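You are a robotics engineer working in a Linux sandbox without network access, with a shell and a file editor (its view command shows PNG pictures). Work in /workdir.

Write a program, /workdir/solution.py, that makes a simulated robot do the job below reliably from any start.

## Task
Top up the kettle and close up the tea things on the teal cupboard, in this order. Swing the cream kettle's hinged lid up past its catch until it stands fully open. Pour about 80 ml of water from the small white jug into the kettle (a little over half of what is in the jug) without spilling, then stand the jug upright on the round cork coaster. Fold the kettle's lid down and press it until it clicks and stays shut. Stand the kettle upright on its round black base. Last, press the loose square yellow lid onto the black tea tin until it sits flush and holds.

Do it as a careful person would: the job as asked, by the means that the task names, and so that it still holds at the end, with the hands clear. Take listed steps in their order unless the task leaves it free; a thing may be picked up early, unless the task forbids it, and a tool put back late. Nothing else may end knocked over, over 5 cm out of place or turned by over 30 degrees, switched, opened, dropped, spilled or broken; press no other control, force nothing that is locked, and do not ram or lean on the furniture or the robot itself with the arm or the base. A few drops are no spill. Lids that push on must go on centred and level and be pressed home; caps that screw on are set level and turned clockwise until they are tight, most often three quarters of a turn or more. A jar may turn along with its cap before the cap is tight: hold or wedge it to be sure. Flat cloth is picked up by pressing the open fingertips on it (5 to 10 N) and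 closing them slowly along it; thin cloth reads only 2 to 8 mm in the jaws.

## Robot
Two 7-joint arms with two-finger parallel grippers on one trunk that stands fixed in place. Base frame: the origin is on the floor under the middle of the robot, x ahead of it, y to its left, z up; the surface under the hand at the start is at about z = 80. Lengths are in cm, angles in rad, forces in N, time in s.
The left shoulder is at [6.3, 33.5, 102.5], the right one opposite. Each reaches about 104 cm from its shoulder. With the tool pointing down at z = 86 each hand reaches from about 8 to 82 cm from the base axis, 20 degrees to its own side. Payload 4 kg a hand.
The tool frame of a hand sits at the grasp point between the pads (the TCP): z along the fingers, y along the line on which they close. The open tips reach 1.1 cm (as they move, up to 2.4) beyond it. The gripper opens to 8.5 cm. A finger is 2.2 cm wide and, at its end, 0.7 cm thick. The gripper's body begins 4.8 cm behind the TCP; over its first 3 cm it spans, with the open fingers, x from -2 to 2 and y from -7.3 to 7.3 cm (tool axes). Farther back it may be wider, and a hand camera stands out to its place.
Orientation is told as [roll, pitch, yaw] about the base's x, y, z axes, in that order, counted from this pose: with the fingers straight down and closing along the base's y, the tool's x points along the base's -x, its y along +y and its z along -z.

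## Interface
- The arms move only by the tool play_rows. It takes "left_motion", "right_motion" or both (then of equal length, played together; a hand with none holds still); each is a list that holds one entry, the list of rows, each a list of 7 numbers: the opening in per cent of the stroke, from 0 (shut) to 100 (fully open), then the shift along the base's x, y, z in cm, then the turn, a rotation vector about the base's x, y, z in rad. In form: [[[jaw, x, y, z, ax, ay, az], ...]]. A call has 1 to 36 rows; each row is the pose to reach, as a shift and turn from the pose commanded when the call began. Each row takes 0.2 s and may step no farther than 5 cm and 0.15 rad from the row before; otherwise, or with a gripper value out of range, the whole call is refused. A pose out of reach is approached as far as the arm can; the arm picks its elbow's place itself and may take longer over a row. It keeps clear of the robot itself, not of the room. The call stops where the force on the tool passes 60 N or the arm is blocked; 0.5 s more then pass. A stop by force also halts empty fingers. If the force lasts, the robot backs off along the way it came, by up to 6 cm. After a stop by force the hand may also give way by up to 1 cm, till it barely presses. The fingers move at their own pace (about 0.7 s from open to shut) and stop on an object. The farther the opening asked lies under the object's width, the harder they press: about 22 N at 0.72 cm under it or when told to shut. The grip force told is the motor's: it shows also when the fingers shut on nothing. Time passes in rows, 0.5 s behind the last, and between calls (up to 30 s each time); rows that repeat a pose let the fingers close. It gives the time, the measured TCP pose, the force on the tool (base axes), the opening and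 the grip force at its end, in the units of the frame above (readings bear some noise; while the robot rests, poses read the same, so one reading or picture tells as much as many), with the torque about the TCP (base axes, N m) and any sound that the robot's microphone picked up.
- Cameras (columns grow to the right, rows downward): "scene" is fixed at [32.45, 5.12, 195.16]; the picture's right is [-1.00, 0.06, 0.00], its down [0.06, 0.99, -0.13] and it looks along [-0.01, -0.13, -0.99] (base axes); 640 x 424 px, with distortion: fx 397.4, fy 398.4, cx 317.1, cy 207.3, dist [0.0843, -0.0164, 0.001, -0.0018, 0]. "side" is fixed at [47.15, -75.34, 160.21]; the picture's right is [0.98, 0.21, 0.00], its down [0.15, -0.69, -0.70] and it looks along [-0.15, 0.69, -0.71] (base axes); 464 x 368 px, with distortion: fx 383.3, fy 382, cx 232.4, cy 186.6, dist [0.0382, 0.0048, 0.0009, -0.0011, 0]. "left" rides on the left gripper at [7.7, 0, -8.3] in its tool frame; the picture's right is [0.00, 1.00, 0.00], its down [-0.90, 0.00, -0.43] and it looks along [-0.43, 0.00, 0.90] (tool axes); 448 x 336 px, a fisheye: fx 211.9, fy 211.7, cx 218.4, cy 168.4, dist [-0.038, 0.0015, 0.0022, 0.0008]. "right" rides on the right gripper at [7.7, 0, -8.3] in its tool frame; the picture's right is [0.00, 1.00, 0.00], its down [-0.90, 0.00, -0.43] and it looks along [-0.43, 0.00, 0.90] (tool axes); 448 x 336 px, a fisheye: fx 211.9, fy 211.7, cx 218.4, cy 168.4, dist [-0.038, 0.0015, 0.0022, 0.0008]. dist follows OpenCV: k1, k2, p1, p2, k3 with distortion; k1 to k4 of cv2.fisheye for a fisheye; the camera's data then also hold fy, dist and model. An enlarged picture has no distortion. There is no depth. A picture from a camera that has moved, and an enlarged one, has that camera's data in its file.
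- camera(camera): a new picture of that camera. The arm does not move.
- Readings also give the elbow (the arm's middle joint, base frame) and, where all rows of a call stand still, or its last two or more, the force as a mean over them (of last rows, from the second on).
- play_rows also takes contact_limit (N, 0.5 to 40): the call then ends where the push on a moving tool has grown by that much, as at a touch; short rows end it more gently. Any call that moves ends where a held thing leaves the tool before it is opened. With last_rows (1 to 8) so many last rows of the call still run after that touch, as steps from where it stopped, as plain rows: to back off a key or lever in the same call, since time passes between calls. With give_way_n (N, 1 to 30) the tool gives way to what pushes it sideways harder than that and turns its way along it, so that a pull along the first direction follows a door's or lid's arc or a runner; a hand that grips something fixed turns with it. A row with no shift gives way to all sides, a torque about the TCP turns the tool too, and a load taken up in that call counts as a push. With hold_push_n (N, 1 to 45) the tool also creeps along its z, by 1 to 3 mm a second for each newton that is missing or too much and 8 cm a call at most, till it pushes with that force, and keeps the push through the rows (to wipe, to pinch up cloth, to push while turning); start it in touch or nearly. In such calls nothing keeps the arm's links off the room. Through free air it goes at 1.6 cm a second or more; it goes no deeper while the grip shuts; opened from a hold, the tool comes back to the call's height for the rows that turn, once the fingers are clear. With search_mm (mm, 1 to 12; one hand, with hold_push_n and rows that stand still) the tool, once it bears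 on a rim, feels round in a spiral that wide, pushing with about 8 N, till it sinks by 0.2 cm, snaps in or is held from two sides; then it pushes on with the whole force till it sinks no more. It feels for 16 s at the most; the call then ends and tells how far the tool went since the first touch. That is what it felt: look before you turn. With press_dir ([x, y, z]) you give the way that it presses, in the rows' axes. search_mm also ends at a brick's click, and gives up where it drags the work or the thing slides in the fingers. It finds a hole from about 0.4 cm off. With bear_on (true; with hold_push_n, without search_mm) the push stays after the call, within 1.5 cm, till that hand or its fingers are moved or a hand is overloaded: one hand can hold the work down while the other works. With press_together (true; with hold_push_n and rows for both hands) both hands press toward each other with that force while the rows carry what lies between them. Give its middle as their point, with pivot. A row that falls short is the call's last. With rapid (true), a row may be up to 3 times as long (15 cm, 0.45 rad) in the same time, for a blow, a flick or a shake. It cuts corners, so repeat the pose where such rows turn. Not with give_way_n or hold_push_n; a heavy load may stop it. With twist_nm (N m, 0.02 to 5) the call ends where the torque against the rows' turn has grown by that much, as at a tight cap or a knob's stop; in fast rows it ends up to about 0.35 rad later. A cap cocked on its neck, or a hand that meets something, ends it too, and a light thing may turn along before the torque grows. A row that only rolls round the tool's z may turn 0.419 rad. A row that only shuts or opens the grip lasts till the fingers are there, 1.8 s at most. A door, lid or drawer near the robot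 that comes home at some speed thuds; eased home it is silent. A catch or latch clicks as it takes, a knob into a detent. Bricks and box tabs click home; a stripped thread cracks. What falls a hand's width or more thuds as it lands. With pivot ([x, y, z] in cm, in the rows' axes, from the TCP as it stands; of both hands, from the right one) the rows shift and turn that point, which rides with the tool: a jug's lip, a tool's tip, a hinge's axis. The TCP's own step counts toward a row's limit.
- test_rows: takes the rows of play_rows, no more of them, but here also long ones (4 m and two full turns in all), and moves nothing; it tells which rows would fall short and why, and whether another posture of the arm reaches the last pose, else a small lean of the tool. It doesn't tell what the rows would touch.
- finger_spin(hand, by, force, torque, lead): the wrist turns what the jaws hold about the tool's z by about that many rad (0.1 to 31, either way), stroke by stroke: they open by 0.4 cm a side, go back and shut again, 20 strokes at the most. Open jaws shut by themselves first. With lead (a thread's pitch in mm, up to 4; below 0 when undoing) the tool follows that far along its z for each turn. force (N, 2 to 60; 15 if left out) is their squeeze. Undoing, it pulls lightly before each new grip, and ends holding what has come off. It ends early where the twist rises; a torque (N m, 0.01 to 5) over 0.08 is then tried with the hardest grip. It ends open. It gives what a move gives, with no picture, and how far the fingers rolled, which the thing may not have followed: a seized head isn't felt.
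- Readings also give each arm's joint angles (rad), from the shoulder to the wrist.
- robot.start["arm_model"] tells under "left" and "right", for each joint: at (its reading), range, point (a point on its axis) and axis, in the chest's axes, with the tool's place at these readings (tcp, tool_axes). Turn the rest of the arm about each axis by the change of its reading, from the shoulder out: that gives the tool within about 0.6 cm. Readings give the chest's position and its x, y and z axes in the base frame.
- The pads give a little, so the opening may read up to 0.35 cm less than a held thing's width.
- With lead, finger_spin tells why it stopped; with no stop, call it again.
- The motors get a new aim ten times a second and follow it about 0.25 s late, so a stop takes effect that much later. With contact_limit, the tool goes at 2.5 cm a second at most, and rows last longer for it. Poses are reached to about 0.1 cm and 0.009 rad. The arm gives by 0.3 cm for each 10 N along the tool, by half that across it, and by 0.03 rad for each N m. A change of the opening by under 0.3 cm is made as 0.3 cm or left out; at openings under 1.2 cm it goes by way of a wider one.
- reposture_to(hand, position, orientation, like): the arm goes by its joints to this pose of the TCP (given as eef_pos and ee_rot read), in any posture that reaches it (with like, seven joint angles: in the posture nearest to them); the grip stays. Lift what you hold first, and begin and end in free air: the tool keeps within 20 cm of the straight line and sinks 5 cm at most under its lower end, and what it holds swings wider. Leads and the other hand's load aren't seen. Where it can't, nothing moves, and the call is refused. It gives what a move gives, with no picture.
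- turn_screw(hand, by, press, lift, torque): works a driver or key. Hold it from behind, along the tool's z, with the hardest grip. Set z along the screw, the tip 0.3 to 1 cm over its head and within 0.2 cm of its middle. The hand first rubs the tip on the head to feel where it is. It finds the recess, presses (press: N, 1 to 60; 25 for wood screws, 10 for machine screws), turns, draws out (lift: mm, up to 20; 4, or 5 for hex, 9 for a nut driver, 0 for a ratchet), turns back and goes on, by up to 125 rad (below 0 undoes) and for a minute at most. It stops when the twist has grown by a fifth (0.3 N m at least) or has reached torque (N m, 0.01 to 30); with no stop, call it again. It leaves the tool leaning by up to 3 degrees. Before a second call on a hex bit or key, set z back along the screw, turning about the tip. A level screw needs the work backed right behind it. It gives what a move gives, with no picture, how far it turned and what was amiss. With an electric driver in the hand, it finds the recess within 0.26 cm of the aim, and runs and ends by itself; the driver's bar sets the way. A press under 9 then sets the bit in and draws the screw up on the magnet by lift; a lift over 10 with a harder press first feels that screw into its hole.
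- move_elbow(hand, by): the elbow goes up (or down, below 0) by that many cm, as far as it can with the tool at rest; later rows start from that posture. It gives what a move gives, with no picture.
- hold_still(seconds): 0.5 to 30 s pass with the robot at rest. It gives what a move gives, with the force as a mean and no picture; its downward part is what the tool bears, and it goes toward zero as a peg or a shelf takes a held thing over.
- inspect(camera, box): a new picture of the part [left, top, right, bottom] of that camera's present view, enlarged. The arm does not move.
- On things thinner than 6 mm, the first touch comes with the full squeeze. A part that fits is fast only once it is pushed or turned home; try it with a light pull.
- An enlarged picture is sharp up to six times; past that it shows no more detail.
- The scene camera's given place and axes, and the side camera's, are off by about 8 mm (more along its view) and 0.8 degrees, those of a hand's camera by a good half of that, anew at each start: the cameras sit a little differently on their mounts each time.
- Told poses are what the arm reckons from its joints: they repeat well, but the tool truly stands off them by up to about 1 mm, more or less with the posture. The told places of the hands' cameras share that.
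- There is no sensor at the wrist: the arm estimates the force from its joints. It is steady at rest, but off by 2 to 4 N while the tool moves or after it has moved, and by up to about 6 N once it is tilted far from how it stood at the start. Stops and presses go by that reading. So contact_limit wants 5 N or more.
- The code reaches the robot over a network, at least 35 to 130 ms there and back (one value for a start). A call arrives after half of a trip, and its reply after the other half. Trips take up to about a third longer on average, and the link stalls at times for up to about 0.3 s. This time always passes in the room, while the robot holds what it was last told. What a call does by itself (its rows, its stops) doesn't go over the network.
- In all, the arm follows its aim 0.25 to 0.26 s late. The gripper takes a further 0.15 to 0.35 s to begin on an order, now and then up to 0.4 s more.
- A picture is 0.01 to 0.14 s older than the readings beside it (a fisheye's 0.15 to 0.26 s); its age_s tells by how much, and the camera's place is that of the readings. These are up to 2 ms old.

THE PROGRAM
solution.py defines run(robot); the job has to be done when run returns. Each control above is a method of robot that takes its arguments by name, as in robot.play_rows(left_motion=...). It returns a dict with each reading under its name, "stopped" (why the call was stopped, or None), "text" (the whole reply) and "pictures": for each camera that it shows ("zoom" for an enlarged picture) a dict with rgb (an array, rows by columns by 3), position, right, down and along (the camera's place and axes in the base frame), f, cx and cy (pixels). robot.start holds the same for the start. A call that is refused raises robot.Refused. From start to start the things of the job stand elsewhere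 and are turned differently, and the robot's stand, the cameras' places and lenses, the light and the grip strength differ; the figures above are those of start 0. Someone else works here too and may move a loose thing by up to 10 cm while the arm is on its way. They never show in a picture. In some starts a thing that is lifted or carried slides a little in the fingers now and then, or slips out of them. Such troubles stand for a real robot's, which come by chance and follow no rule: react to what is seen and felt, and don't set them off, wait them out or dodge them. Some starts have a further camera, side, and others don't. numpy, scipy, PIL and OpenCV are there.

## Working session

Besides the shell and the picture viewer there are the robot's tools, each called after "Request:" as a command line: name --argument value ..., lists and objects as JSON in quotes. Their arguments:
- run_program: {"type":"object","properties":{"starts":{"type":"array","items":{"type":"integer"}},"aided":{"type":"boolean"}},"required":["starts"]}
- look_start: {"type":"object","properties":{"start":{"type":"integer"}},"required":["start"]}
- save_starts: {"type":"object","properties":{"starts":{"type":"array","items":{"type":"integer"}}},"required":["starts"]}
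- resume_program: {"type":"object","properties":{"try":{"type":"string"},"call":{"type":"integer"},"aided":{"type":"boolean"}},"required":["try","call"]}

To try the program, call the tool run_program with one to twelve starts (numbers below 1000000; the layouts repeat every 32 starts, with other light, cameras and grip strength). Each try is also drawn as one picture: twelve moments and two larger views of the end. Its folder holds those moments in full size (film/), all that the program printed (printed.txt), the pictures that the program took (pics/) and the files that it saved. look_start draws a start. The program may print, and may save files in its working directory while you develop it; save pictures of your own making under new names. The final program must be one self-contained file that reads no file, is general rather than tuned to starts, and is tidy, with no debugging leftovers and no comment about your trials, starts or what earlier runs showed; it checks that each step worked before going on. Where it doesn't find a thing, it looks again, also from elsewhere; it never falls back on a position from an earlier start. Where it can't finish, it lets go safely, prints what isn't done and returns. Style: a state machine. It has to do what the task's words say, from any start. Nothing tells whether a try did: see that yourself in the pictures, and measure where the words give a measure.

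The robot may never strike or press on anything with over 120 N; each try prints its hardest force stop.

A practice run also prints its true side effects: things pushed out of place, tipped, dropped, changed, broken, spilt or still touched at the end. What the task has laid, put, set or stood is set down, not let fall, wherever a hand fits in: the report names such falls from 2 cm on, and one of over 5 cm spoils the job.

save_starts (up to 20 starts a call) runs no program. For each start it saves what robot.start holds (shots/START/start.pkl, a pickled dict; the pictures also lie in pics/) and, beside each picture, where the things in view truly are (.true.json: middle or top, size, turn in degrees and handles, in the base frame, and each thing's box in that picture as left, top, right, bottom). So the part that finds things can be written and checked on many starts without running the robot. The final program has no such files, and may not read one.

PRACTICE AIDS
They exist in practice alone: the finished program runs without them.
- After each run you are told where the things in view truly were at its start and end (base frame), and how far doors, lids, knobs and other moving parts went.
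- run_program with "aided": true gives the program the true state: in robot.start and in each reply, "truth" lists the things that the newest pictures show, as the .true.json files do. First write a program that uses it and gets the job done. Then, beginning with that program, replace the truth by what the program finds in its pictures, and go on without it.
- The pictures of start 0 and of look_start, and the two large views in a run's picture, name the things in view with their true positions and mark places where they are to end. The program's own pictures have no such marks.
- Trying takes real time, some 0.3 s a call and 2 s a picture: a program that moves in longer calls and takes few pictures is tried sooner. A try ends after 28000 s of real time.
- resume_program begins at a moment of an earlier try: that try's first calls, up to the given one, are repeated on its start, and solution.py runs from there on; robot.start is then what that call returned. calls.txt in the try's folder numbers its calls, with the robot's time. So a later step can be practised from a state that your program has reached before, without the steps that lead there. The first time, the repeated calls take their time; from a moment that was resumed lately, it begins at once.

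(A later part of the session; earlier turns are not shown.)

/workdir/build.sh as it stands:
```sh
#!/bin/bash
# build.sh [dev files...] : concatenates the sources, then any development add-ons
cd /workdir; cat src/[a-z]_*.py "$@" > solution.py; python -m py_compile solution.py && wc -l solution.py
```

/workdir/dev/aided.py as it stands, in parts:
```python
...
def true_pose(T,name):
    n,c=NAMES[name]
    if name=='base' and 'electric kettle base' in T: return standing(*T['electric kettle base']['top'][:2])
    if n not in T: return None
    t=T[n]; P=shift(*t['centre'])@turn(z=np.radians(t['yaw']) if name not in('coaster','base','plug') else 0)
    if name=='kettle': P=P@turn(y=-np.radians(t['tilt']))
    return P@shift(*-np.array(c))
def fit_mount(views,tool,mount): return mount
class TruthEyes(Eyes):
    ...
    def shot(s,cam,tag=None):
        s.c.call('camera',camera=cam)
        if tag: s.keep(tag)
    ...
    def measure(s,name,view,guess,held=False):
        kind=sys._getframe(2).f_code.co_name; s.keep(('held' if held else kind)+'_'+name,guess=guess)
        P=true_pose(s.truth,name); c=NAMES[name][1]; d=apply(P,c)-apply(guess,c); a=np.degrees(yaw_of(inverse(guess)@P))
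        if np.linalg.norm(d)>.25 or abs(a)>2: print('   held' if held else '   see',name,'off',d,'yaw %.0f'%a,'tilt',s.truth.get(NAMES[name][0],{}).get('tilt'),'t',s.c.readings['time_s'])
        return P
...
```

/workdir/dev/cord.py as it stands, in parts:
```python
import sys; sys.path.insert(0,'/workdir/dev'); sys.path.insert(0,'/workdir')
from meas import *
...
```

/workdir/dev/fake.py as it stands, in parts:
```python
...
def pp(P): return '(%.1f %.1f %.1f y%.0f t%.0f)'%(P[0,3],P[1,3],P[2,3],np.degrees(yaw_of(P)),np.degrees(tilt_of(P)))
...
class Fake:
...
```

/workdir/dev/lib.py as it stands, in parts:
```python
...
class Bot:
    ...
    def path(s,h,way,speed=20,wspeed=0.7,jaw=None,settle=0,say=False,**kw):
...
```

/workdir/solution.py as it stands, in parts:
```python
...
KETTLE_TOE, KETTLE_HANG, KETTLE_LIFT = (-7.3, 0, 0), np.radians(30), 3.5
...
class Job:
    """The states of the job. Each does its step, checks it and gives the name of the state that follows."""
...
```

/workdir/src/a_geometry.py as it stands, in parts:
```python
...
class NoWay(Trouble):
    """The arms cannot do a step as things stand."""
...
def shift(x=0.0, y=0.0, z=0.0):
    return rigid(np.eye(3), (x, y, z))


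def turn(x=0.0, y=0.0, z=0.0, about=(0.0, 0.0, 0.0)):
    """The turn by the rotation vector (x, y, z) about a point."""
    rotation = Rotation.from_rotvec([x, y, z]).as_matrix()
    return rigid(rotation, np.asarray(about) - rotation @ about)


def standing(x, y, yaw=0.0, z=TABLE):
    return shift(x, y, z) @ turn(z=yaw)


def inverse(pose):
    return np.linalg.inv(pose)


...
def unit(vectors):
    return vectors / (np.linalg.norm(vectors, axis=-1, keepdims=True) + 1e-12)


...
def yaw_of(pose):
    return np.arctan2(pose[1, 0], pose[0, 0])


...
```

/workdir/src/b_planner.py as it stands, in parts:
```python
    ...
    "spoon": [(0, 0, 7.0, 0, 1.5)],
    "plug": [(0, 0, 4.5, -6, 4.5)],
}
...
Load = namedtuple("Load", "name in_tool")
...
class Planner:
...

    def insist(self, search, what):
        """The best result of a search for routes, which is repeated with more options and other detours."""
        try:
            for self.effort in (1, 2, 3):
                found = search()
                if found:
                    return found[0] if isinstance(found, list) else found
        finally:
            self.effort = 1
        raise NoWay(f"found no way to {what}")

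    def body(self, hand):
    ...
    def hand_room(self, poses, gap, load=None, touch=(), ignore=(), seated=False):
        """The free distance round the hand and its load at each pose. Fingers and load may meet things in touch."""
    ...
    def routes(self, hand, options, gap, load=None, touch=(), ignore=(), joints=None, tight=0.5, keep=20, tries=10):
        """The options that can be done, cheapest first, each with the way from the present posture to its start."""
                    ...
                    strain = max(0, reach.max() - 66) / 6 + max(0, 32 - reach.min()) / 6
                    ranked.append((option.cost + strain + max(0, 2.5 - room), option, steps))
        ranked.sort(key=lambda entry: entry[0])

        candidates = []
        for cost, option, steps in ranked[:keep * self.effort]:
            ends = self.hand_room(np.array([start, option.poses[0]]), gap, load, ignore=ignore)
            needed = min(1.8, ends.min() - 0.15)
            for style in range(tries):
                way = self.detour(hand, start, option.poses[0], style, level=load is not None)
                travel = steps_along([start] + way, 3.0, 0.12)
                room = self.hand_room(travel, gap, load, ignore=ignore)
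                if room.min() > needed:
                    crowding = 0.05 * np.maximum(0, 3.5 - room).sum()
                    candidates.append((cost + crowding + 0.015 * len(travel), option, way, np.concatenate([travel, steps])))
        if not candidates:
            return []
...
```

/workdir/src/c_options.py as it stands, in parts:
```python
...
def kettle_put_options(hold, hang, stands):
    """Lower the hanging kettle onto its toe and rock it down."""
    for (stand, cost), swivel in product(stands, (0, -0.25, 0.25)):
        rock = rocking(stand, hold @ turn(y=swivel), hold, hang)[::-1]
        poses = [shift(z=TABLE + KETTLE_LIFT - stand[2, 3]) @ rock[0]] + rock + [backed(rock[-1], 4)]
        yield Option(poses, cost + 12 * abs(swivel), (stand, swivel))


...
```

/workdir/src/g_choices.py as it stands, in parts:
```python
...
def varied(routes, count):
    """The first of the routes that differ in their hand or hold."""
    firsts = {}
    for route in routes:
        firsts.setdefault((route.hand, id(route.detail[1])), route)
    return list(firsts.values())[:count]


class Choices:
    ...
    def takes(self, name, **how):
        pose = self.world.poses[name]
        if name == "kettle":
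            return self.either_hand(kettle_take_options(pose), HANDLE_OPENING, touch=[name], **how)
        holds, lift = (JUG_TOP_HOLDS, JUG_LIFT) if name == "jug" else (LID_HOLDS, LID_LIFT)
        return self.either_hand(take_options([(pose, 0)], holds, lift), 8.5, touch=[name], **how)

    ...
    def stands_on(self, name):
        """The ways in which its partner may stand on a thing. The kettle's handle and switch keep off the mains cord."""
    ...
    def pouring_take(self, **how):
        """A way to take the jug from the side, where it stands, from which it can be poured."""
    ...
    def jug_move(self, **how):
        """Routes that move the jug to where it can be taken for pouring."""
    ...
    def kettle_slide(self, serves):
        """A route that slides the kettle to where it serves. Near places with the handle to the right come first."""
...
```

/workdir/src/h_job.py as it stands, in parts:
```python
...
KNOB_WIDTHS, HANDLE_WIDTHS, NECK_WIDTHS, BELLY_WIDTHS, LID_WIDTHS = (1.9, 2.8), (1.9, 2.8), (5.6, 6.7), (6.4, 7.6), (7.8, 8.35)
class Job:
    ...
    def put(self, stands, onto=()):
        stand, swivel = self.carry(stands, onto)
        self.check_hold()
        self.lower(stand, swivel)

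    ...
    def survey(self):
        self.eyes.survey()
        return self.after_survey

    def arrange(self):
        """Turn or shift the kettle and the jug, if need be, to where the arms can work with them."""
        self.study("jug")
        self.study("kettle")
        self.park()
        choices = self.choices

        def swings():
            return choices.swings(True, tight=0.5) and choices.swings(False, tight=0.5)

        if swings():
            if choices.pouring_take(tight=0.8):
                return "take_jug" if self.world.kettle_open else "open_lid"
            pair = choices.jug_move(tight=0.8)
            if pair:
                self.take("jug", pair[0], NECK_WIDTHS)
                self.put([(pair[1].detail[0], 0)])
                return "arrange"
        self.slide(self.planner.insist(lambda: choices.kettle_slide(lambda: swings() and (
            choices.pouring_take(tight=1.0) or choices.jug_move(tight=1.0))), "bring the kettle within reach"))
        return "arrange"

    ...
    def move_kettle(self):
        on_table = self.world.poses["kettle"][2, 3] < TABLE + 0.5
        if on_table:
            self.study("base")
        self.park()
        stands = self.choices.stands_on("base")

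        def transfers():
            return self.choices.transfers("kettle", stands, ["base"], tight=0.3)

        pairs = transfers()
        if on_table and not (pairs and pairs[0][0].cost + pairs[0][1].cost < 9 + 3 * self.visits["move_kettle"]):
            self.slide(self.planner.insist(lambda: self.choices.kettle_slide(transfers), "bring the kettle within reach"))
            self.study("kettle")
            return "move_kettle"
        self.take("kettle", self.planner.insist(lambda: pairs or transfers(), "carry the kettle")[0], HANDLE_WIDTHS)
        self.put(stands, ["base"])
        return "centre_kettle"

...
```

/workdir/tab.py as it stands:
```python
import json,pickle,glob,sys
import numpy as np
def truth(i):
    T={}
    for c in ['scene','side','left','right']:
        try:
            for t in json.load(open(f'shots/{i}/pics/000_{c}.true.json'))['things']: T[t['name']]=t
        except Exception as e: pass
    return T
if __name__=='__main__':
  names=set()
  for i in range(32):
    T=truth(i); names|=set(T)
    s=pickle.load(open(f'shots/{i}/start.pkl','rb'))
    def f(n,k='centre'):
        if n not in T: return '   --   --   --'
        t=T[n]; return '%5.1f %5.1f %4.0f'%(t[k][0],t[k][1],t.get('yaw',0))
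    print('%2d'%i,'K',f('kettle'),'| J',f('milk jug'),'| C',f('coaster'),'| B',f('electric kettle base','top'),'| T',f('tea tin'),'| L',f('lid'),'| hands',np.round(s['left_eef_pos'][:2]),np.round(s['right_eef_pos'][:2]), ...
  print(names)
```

```bash
cd /workdir && export OMP_NUM_THREADS=1 OPENBLAS_NUM_THREADS=1; (python dev/fake.py $(seq 1 2 31) > /tmp/f1.txt 2>&1 &); python dev/fake.py 2 4 $(seq 8 2 30) > /tmp/f2.txt 2>&1; sleep 20; cat /tmp/f1.txt /tmp/f2.txt | sort -n
```

```text
1 ok  431s cpu  29s l:jug r:jug r:knob r:jug r:jug r:knob r:kettle l:lid | 
2 BAD 557s cpu  45s r:kettle r:jug r:knob l:jug r:knob r:kettle r:kettle r:kettle r:kettle r:kettle r:kettle r:kettle | Not done: move_kettle
3 ok  362s cpu  34s r:kettle r:jug r:knob l:jug r:knob r:kettle l:lid | 
4 ok  367s cpu  24s l:jug r:knob l:jug r:knob r:kettle l:lid | 
5 ok  374s cpu  31s r:kettle r:jug r:knob l:jug r:knob r:kettle l:lid | 
7 ok  306s cpu  12s l:knob r:jug l:knob r:kettle l:lid | 
8 ok  348s cpu  22s l:jug r:knob l:jug r:knob r:kettle l:lid | 
9 BAD 629s cpu  35s r:kettle r:knob l:jug r:knob r:kettle r:kettle r:kettle r:kettle r:kettle r:kettle r:kettle | take_jug: found no way to take the jug | Not done: move_kettle
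10 ok  370s cpu  34s r:jug r:jug r:knob r:jug r:knob r:kettle l:lid | 
11 ok  353s cpu  33s r:kettle l:jug r:knob l:jug r:knob r:kettle l:lid | 
12 ok  385s cpu  27s l:jug r:knob r:jug r:knob r:kettle l:lid l:lid | set_lid: found no way to set the lid down
13 ok  385s cpu  42s r:kettle l:jug r:knob l:jug r:knob r:kettle l:lid | 
14 ok  326s cpu  21s r:kettle r:knob l:jug r:knob r:kettle l:lid | 
15 ok  341s cpu  23s l:jug r:knob l:jug r:knob r:kettle l:lid | 
16 ok  332s cpu  25s l:jug r:knob l:jug r:knob r:kettle l:lid | 
17 ok  356s cpu  22s l:jug r:knob l:jug r:knob r:kettle l:lid | 
18 ok  354s cpu  22s r:jug r:knob r:jug l:jug r:knob r:kettle l:lid | 
19 ok  358s cpu  32s r:kettle r:jug r:knob l:jug r:knob r:kettle l:lid | 
20 ok  342s cpu  20s r:jug l:knob r:jug l:knob r:kettle l:lid | 
21 ok  333s cpu  22s r:jug r:knob r:jug r:knob r:kettle l:lid | 
22 ok  398s cpu  38s l:kettle r:jug r:jug l:knob l:jug l:knob r:kettle l:lid | 
23 ok  324s cpu  24s r:jug r:knob l:jug r:knob r:kettle l:lid | 
24 ok  463s cpu  64s l:jug l:jug l:jug l:jug l:jug r:knob r:jug r:knob r:kettle l:lid | 
25 ok  359s cpu  21s r:jug r:knob l:jug r:knob r:kettle l:lid | 
26 ok  327s cpu  24s l:jug r:knob l:jug r:knob r:kettle l:lid | 
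27 ok  321s cpu  27s l:kettle r:knob l:jug r:knob r:kettle l:lid | 
28 ok  318s cpu  24s r:jug r:knob l:jug r:knob r:kettle l:lid | 
29 ok  357s cpu  36s r:kettle l:jug r:knob l:jug r:knob r:kettle l:lid | 
30 ok  348s cpu  41s r:kettle l:jug r:knob l:jug r:knob r:kettle l:lid | 
31 ok  344s cpu  19s l:jug r:knob l:jug r:knob r:kettle l:lid | 
```

```bash
cd /workdir && cat > dev/dbg4.py <<'EOF'
import sys; sys.path.insert(0,'/workdir/dev'); sys.argv=sys.argv[:1]+sys.argv[1:]
from fake import *
for i in map(int,sys.argv[1:]):
    R=Fake(i); job=Job(R); job.survey(); w=job.world; ch=job.choices; w.poses['jug']=w.poses['coaster']
    for K in (w.poses['kettle'],standing(w.wall-20,-16,-np.pi/2)):
        w.poses['kettle']=K; st=ch.stands_on('base'); print(pp(K),pp(w.poses['base']),w.wall)
        for take in varied(ch.takes('kettle',keep=40,tight=.3),12):
            H=take.detail[1]; opts=list(kettle_put_options(H,KETTLE_HANG,st)); L=Load('kettle',inverse(H))
            room=[job.planner.hand_room(np.array(o.poses),5,L,['base'],seated=True).min() for o in opts]
            puts=ch.puts('kettle',take.hand,H,st,['base'],joints=take.joints,tight=.3)
            print(' ',take.hand,'%.1f'%take.cost,H[:3,0],take.joints,'free yaws',sorted({round(np.degrees(yaw_of(o.detail[0]))) for o,r in zip(opts,room) if r>.3}),[(round(np.degrees(yaw_of(p.detail[0]))),round(p.cost,1)) for p in puts[:2]])
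EOF
export OMP_NUM_THREADS=1 OPENBLAS_NUM_THREADS=1; python dev/dbg4.py 2 | cut -c1-260
```

```text
(56.5 -12.5 80.0 y178 t0) (57.4 -42.9 80.0 y-2 t0) 68.1
  right 1.6 [ 0.88 -0.   -0.48] [ 0.1   0.57 -0.61  1.08  0.27  1.64  2.47] free yaws [] []
  right 1.9 [-0.88  0.    0.48] [-0.05  0.67 -1.01  1.08  0.5   1.7  -0.84] free yaws [] []
  right 2.2 [ 0.73 -0.   -0.68] [-0.1   0.63 -1.06  1.19  0.68  1.5   2.26] free yaws [] []
  right 2.3 [-0.73  0.    0.68] [-2.2  -0.61 -2.07  1.19 -0.52  1.45 -0.02] free yaws [] []
  left 3.3 [-0.73  0.    0.68] [ 0.69  0.81 -0.55  0.63  0.54  1.67 -0.95] free yaws [] []
  left 3.5 [ 0.73 -0.   -0.68] [ 0.32  0.81 -1.1   0.89  0.81  1.61  2.58] free yaws [] []
  right 3.7 [ 0.97 -0.   -0.25] [ 0.25  0.72 -0.27  0.79  0.02  1.94  2.63] free yaws [] []
  right 4.6 [-0.97  0.    0.25] [ 0.14  0.82 -0.77  0.72  0.23  1.86 -1.22] free yaws [] []
(48.1 -16.0 80.0 y-90 t0) (57.4 -42.9 80.0 y-2 t0) 68.1
  right 0.4 [-0.97  0.    0.25] [ 0.49  0.46 -0.1   1.22  0.32  1.65  0.97] free yaws [] []
  right 0.7 [ 0.97 -0.   -0.25] [ 0.31  0.49 -0.44  1.21  0.45  1.69 -2.28] free yaws [] []
  right 0.9 [-0.88  0.    0.48] [0.44 0.36 0.04 1.32 0.05 1.5  1.16] free yaws [] []
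  right 1.0 [ 0.88 -0.   -0.48] [ 0.22  0.38 -0.3   1.31  0.18  1.51 -2.09] free yaws [] []
  right 1.5 [-0.73  0.    0.68] [ 0.38  0.3   0.18  1.42 -0.22  1.4   1.39] free yaws [] []
  right 1.5 [ 0.73 -0.   -0.68] [ 0.12  0.31 -0.18  1.41 -0.11  1.38 -1.85] free yaws [] []
  right 1.6 [-1.  0.  0.] [ 0.54  0.58 -0.24  1.14  0.55  1.84  0.84] free yaws [] []
  right 2.1 [ 1. -0.  0.] [ 0.43  0.61 -0.46  1.13  0.65  1.88 -2.38] free yaws [] []
  right 2.8 [ 0.98 -0.    0.2 ] [-1.93 -0.98 -1.72  1.07 -0.2   1.78 -1.55] free yaws [-77] []
  left 2.9 [ 0.92 -0.    0.39] [-0.09  0.78 -1.13  1.51 -0.09  0.53  1.01] free yaws [-77] []
```

```bash
cd /workdir && python - <<'EOF'
def sub(path, old, new, count=1):
    s=open(path).read(); assert old in s, (path, old); open(path,'w').write(s.replace(old,new,count))
sub('src/b_planner.py','"plug": [(0, 0, 4.5, -6, 4.5)]','"plug": [(0, 0, 3.2, -5, 3)]')
sub('src/b_planner.py','''    def insist(self, search, what):
        """The best result of a search for routes, which is repeated with more options and other detours."""
        try:
            for self.effort in (1, 2, 3):
                found = search()
                if found:
                    return found[0] if isinstance(found, list) else found
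        finally:
            self.effort = 1
        raise NoWay(f"found no way to {what}")
''','''    def search(self, routes, efforts=(1, 2, 3)):
        """The best result of a search for routes, which is repeated with more options and other detours."""
        found = None
        for self.effort in efforts:
            found = routes()
            if found:
                break
        self.effort = 1
        return found[0] if found and isinstance(found, list) else found

    def insist(self, routes, what):
        found = self.search(routes)
        if not found:
            raise NoWay(f"found no way to {what}")
        return found
''')
sub('src/b_planner.py','''            for style in range(tries):''','''            for style in range(tries + (tries > 1) * 3 * (self.effort - 1)):''')
sub('src/h_job.py','''            if choices.pouring_take(tight=0.8):
                return''','''            if self.planner.search(lambda: choices.pouring_take(tight=0.8 if self.visits["arrange"] == 1 else 0.5)):
                return''')
sub('src/h_job.py','''        pairs = transfers()
        if on_table and not (pairs and pairs[0][0].cost + pairs[0][1].cost < 9 + 3 * self.visits["move_kettle"]):''','''        pair = self.planner.search(transfers)
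        if not pair or on_table and pair[0].cost + pair[1].cost > 5 + 5 * self.visits["move_kettle"]:''')
sub('src/h_job.py','''        self.take("kettle", self.planner.insist(lambda: pairs or transfers(), "carry the kettle")[0], HANDLE_WIDTHS)''','''        self.take("kettle", pair[0], HANDLE_WIDTHS)''')
sub('src/h_job.py','''self.choices.kettle_slide(transfers), "bring the kettle within reach"))''','''self.choices.kettle_slide(easy), "bring the kettle within reach"))''')
sub('src/h_job.py','''        pair = self.planner.search(transfers)
''','''        def easy():
            return any(take.cost + put.cost < 6 + 3 * self.planner.effort for take, put in transfers())

        pair = self.planner.search(transfers)
''')
EOF
export OMP_NUM_THREADS=1 OPENBLAS_NUM_THREADS=1; python dev/dbg4.py 2 | cut -c1-230 | head -14;  (python dev/fake.py 2 12 24 1 10 > /tmp/f1.txt 2>&1 &); python dev/fake.py 9 22 6 18 > /tmp/f2.txt 2>&1; sleep 25; cat /tmp/f1.txt /tmp/f2.txt | sort -n
```

```text
(56.5 -12.5 80.0 y178 t0) (57.4 -42.9 80.0 y-2 t0) 68.1
  right 1.6 [ 0.88 -0.   -0.48] [ 0.1   0.57 -0.61  1.08  0.27  1.64  2.47] free yaws [-107, -92] [(-107, np.float64(6.9))]
  right 1.9 [-0.88  0.    0.48] [-0.05  0.67 -1.01  1.08  0.5   1.7  -0.84] free yaws [-107, -92] [(-107, np.float64(3.6)), (-92, np.float64(4.5))]
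  right 2.2 [ 0.73 -0.   -0.68] [-0.1   0.63 -1.06  1.19  0.68  1.5   2.26] free yaws [-107, -92] [(-107, np.float64(5.0)), (-107, np.float64(8.0))]
  right 2.3 [-0.73  0.    0.68] [-2.2  -0.61 -2.07  1.19 -0.52  1.45 -0.02] free yaws [-107, -92] []
  left 3.3 [-0.73  0.    0.68] [ 0.69  0.81 -0.55  0.63  0.54  1.67 -0.95] free yaws [-107, -92] []
  left 3.5 [ 0.73 -0.   -0.68] [ 0.32  0.81 -1.1   0.89  0.81  1.61  2.58] free yaws [-107, -92] []
  right 3.7 [ 0.97 -0.   -0.25] [ 0.25  0.72 -0.27  0.79  0.02  1.94  2.63] free yaws [-107, -92] [(-107, np.float64(9.0))]
  right 4.6 [-0.97  0.    0.25] [ 0.14  0.82 -0.77  0.72  0.23  1.86 -1.22] free yaws [-107, -92] []
(48.1 -16.0 80.0 y-90 t0) (57.4 -42.9 80.0 y-2 t0) 68.1
  right 0.4 [-0.97  0.    0.25] [ 0.49  0.46 -0.1   1.22  0.32  1.65  0.97] free yaws [-107, -92] [(-107, np.float64(2.3)), (-92, np.float64(2.4))]
  right 0.7 [ 0.97 -0.   -0.25] [ 0.4   0.47 -0.27  1.22  0.38  1.67 -2.22] free yaws [-107, -92] [(-92, np.float64(2.4)), (-107, np.float64(2.4))]
  right 0.9 [-0.88  0.    0.48] [0.44 0.36 0.04 1.32 0.05 1.5  1.16] free yaws [-107, -92] [(-107, np.float64(2.0)), (-92, np.float64(3.4))]
  right 1.0 [ 0.88 -0.   -0.48] [ 0.22  0.38 -0.3   1.31  0.18  1.51 -2.09] free yaws [-107, -92] [(-107, np.float64(2.1)), (-92, np.float64(3.3))]
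1 ok  375s cpu  39s r:kettle l:jug r:knob l:jug r:knob r:kettle l:lid | 
2 ok  357s cpu  36s r:kettle r:jug r:knob l:jug r:knob r:kettle l:lid | 
6 ok  424s cpu 145s r:kettle r:kettle r:kettle r:jug r:knob l:jug r:knob r:kettle l:lid | 
9 ok  338s cpu  21s r:kettle r:knob l:jug r:knob r:kettle l:lid | 
10 ok  328s cpu  26s r:jug r:knob l:jug r:knob r:kettle l:lid | 
12 ok  296s cpu  13s r:knob r:jug r:knob r:kettle l:lid | 
18 ok  359s cpu  23s l:jug r:knob r:jug l:jug r:knob r:kettle l:lid | 
22 ok  365s cpu  36s l:kettle r:jug r:knob l:jug r:knob r:kettle l:lid | 
24 ok  330s cpu  30s l:jug r:knob r:jug r:knob r:kettle l:lid | 
```

```bash
cd /workdir && python - <<'EOF'
def sub(path, old, new, count=1):
    s=open(path).read(); assert old in s, (path, old); open(path,'w').write(s.replace(old,new,count))
sub('src/h_job.py','''        choices = self.choices

''','''        choices, efforts = self.choices, (1, 2, 3)[:2 * self.visits["arrange"] - 1]

''')
sub('src/h_job.py','''choices.pouring_take(tight=0.8 if self.visits["arrange"] == 1 else 0.5)):''','''choices.pouring_take(tight=0.9 - 0.1 * len(efforts)), efforts):''')
sub('src/h_job.py','pair = choices.jug_move(tight=0.8)','pair = self.planner.search(lambda: choices.jug_move(tight=0.9), efforts)')
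sub('dev/aided.py',"""        kind=sys._getframe(2).f_code.co_name;""","""        if name=='kettle': s.world.kettle_open=s.truth['kettle lid']['now']>60
        kind=sys._getframe(2).f_code.co_name;""")
sub('dev/aided.py',"""        return P
def OFFSET""","""        if name=='tin' and kind=='correction':
            r=np.random.default_rng(int(P[0,3]*100)); e=r.choice([.1,.2,.3])*unit(r.normal(size=2)); a=r.choice([-2,0,2]); print('   tin error',e,a); P=P@shift(*e)@turn(z=np.radians(a))
        return P
def OFFSET""")
sub('dev/aided.py',"if np.linalg.norm(d)>.25 or abs(a)>2:","if np.linalg.norm(d)>.5 or abs(a)>4:")
EOF
cat > dev/run_aided.py <<'EOF'
Eyes=TruthEyes
PlainJob,plain_run=Job,run
class Job(PlainJob):
    def __init__(s,robot):
        super().__init__(robot); s.eyes.job=s; s.log=[]; globals()['JOB']=s
        for n in 'survey arrange open_lid take_jug pour set_jug centre_jug close_lid move_kettle centre_kettle set_lid press_lid'.split():
            def w(f=getattr(s,n),n=n): s.state=n; s.log.append('%s@%.0f'%(n,s.controls.readings['time_s'])); return f()
            setattr(s,n,w)
def run(robot):
    try: plain_run(robot)
    finally: open('log.txt','w').write(' '.join(JOB.log))
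    JOB.eyes.shot('scene'); print(JOB.state,{n:pp(true_pose(JOB.eyes.truth,n)) for n in('kettle','base','jug','coaster','lid','tin')},JOB.eyes.truth['lid']['tilt'],JOB.eyes.truth['kettle lid']['now'])
EOF
./build.sh dev/aided.py dev/run_aided.py
```

```text
1300 solution.py
```

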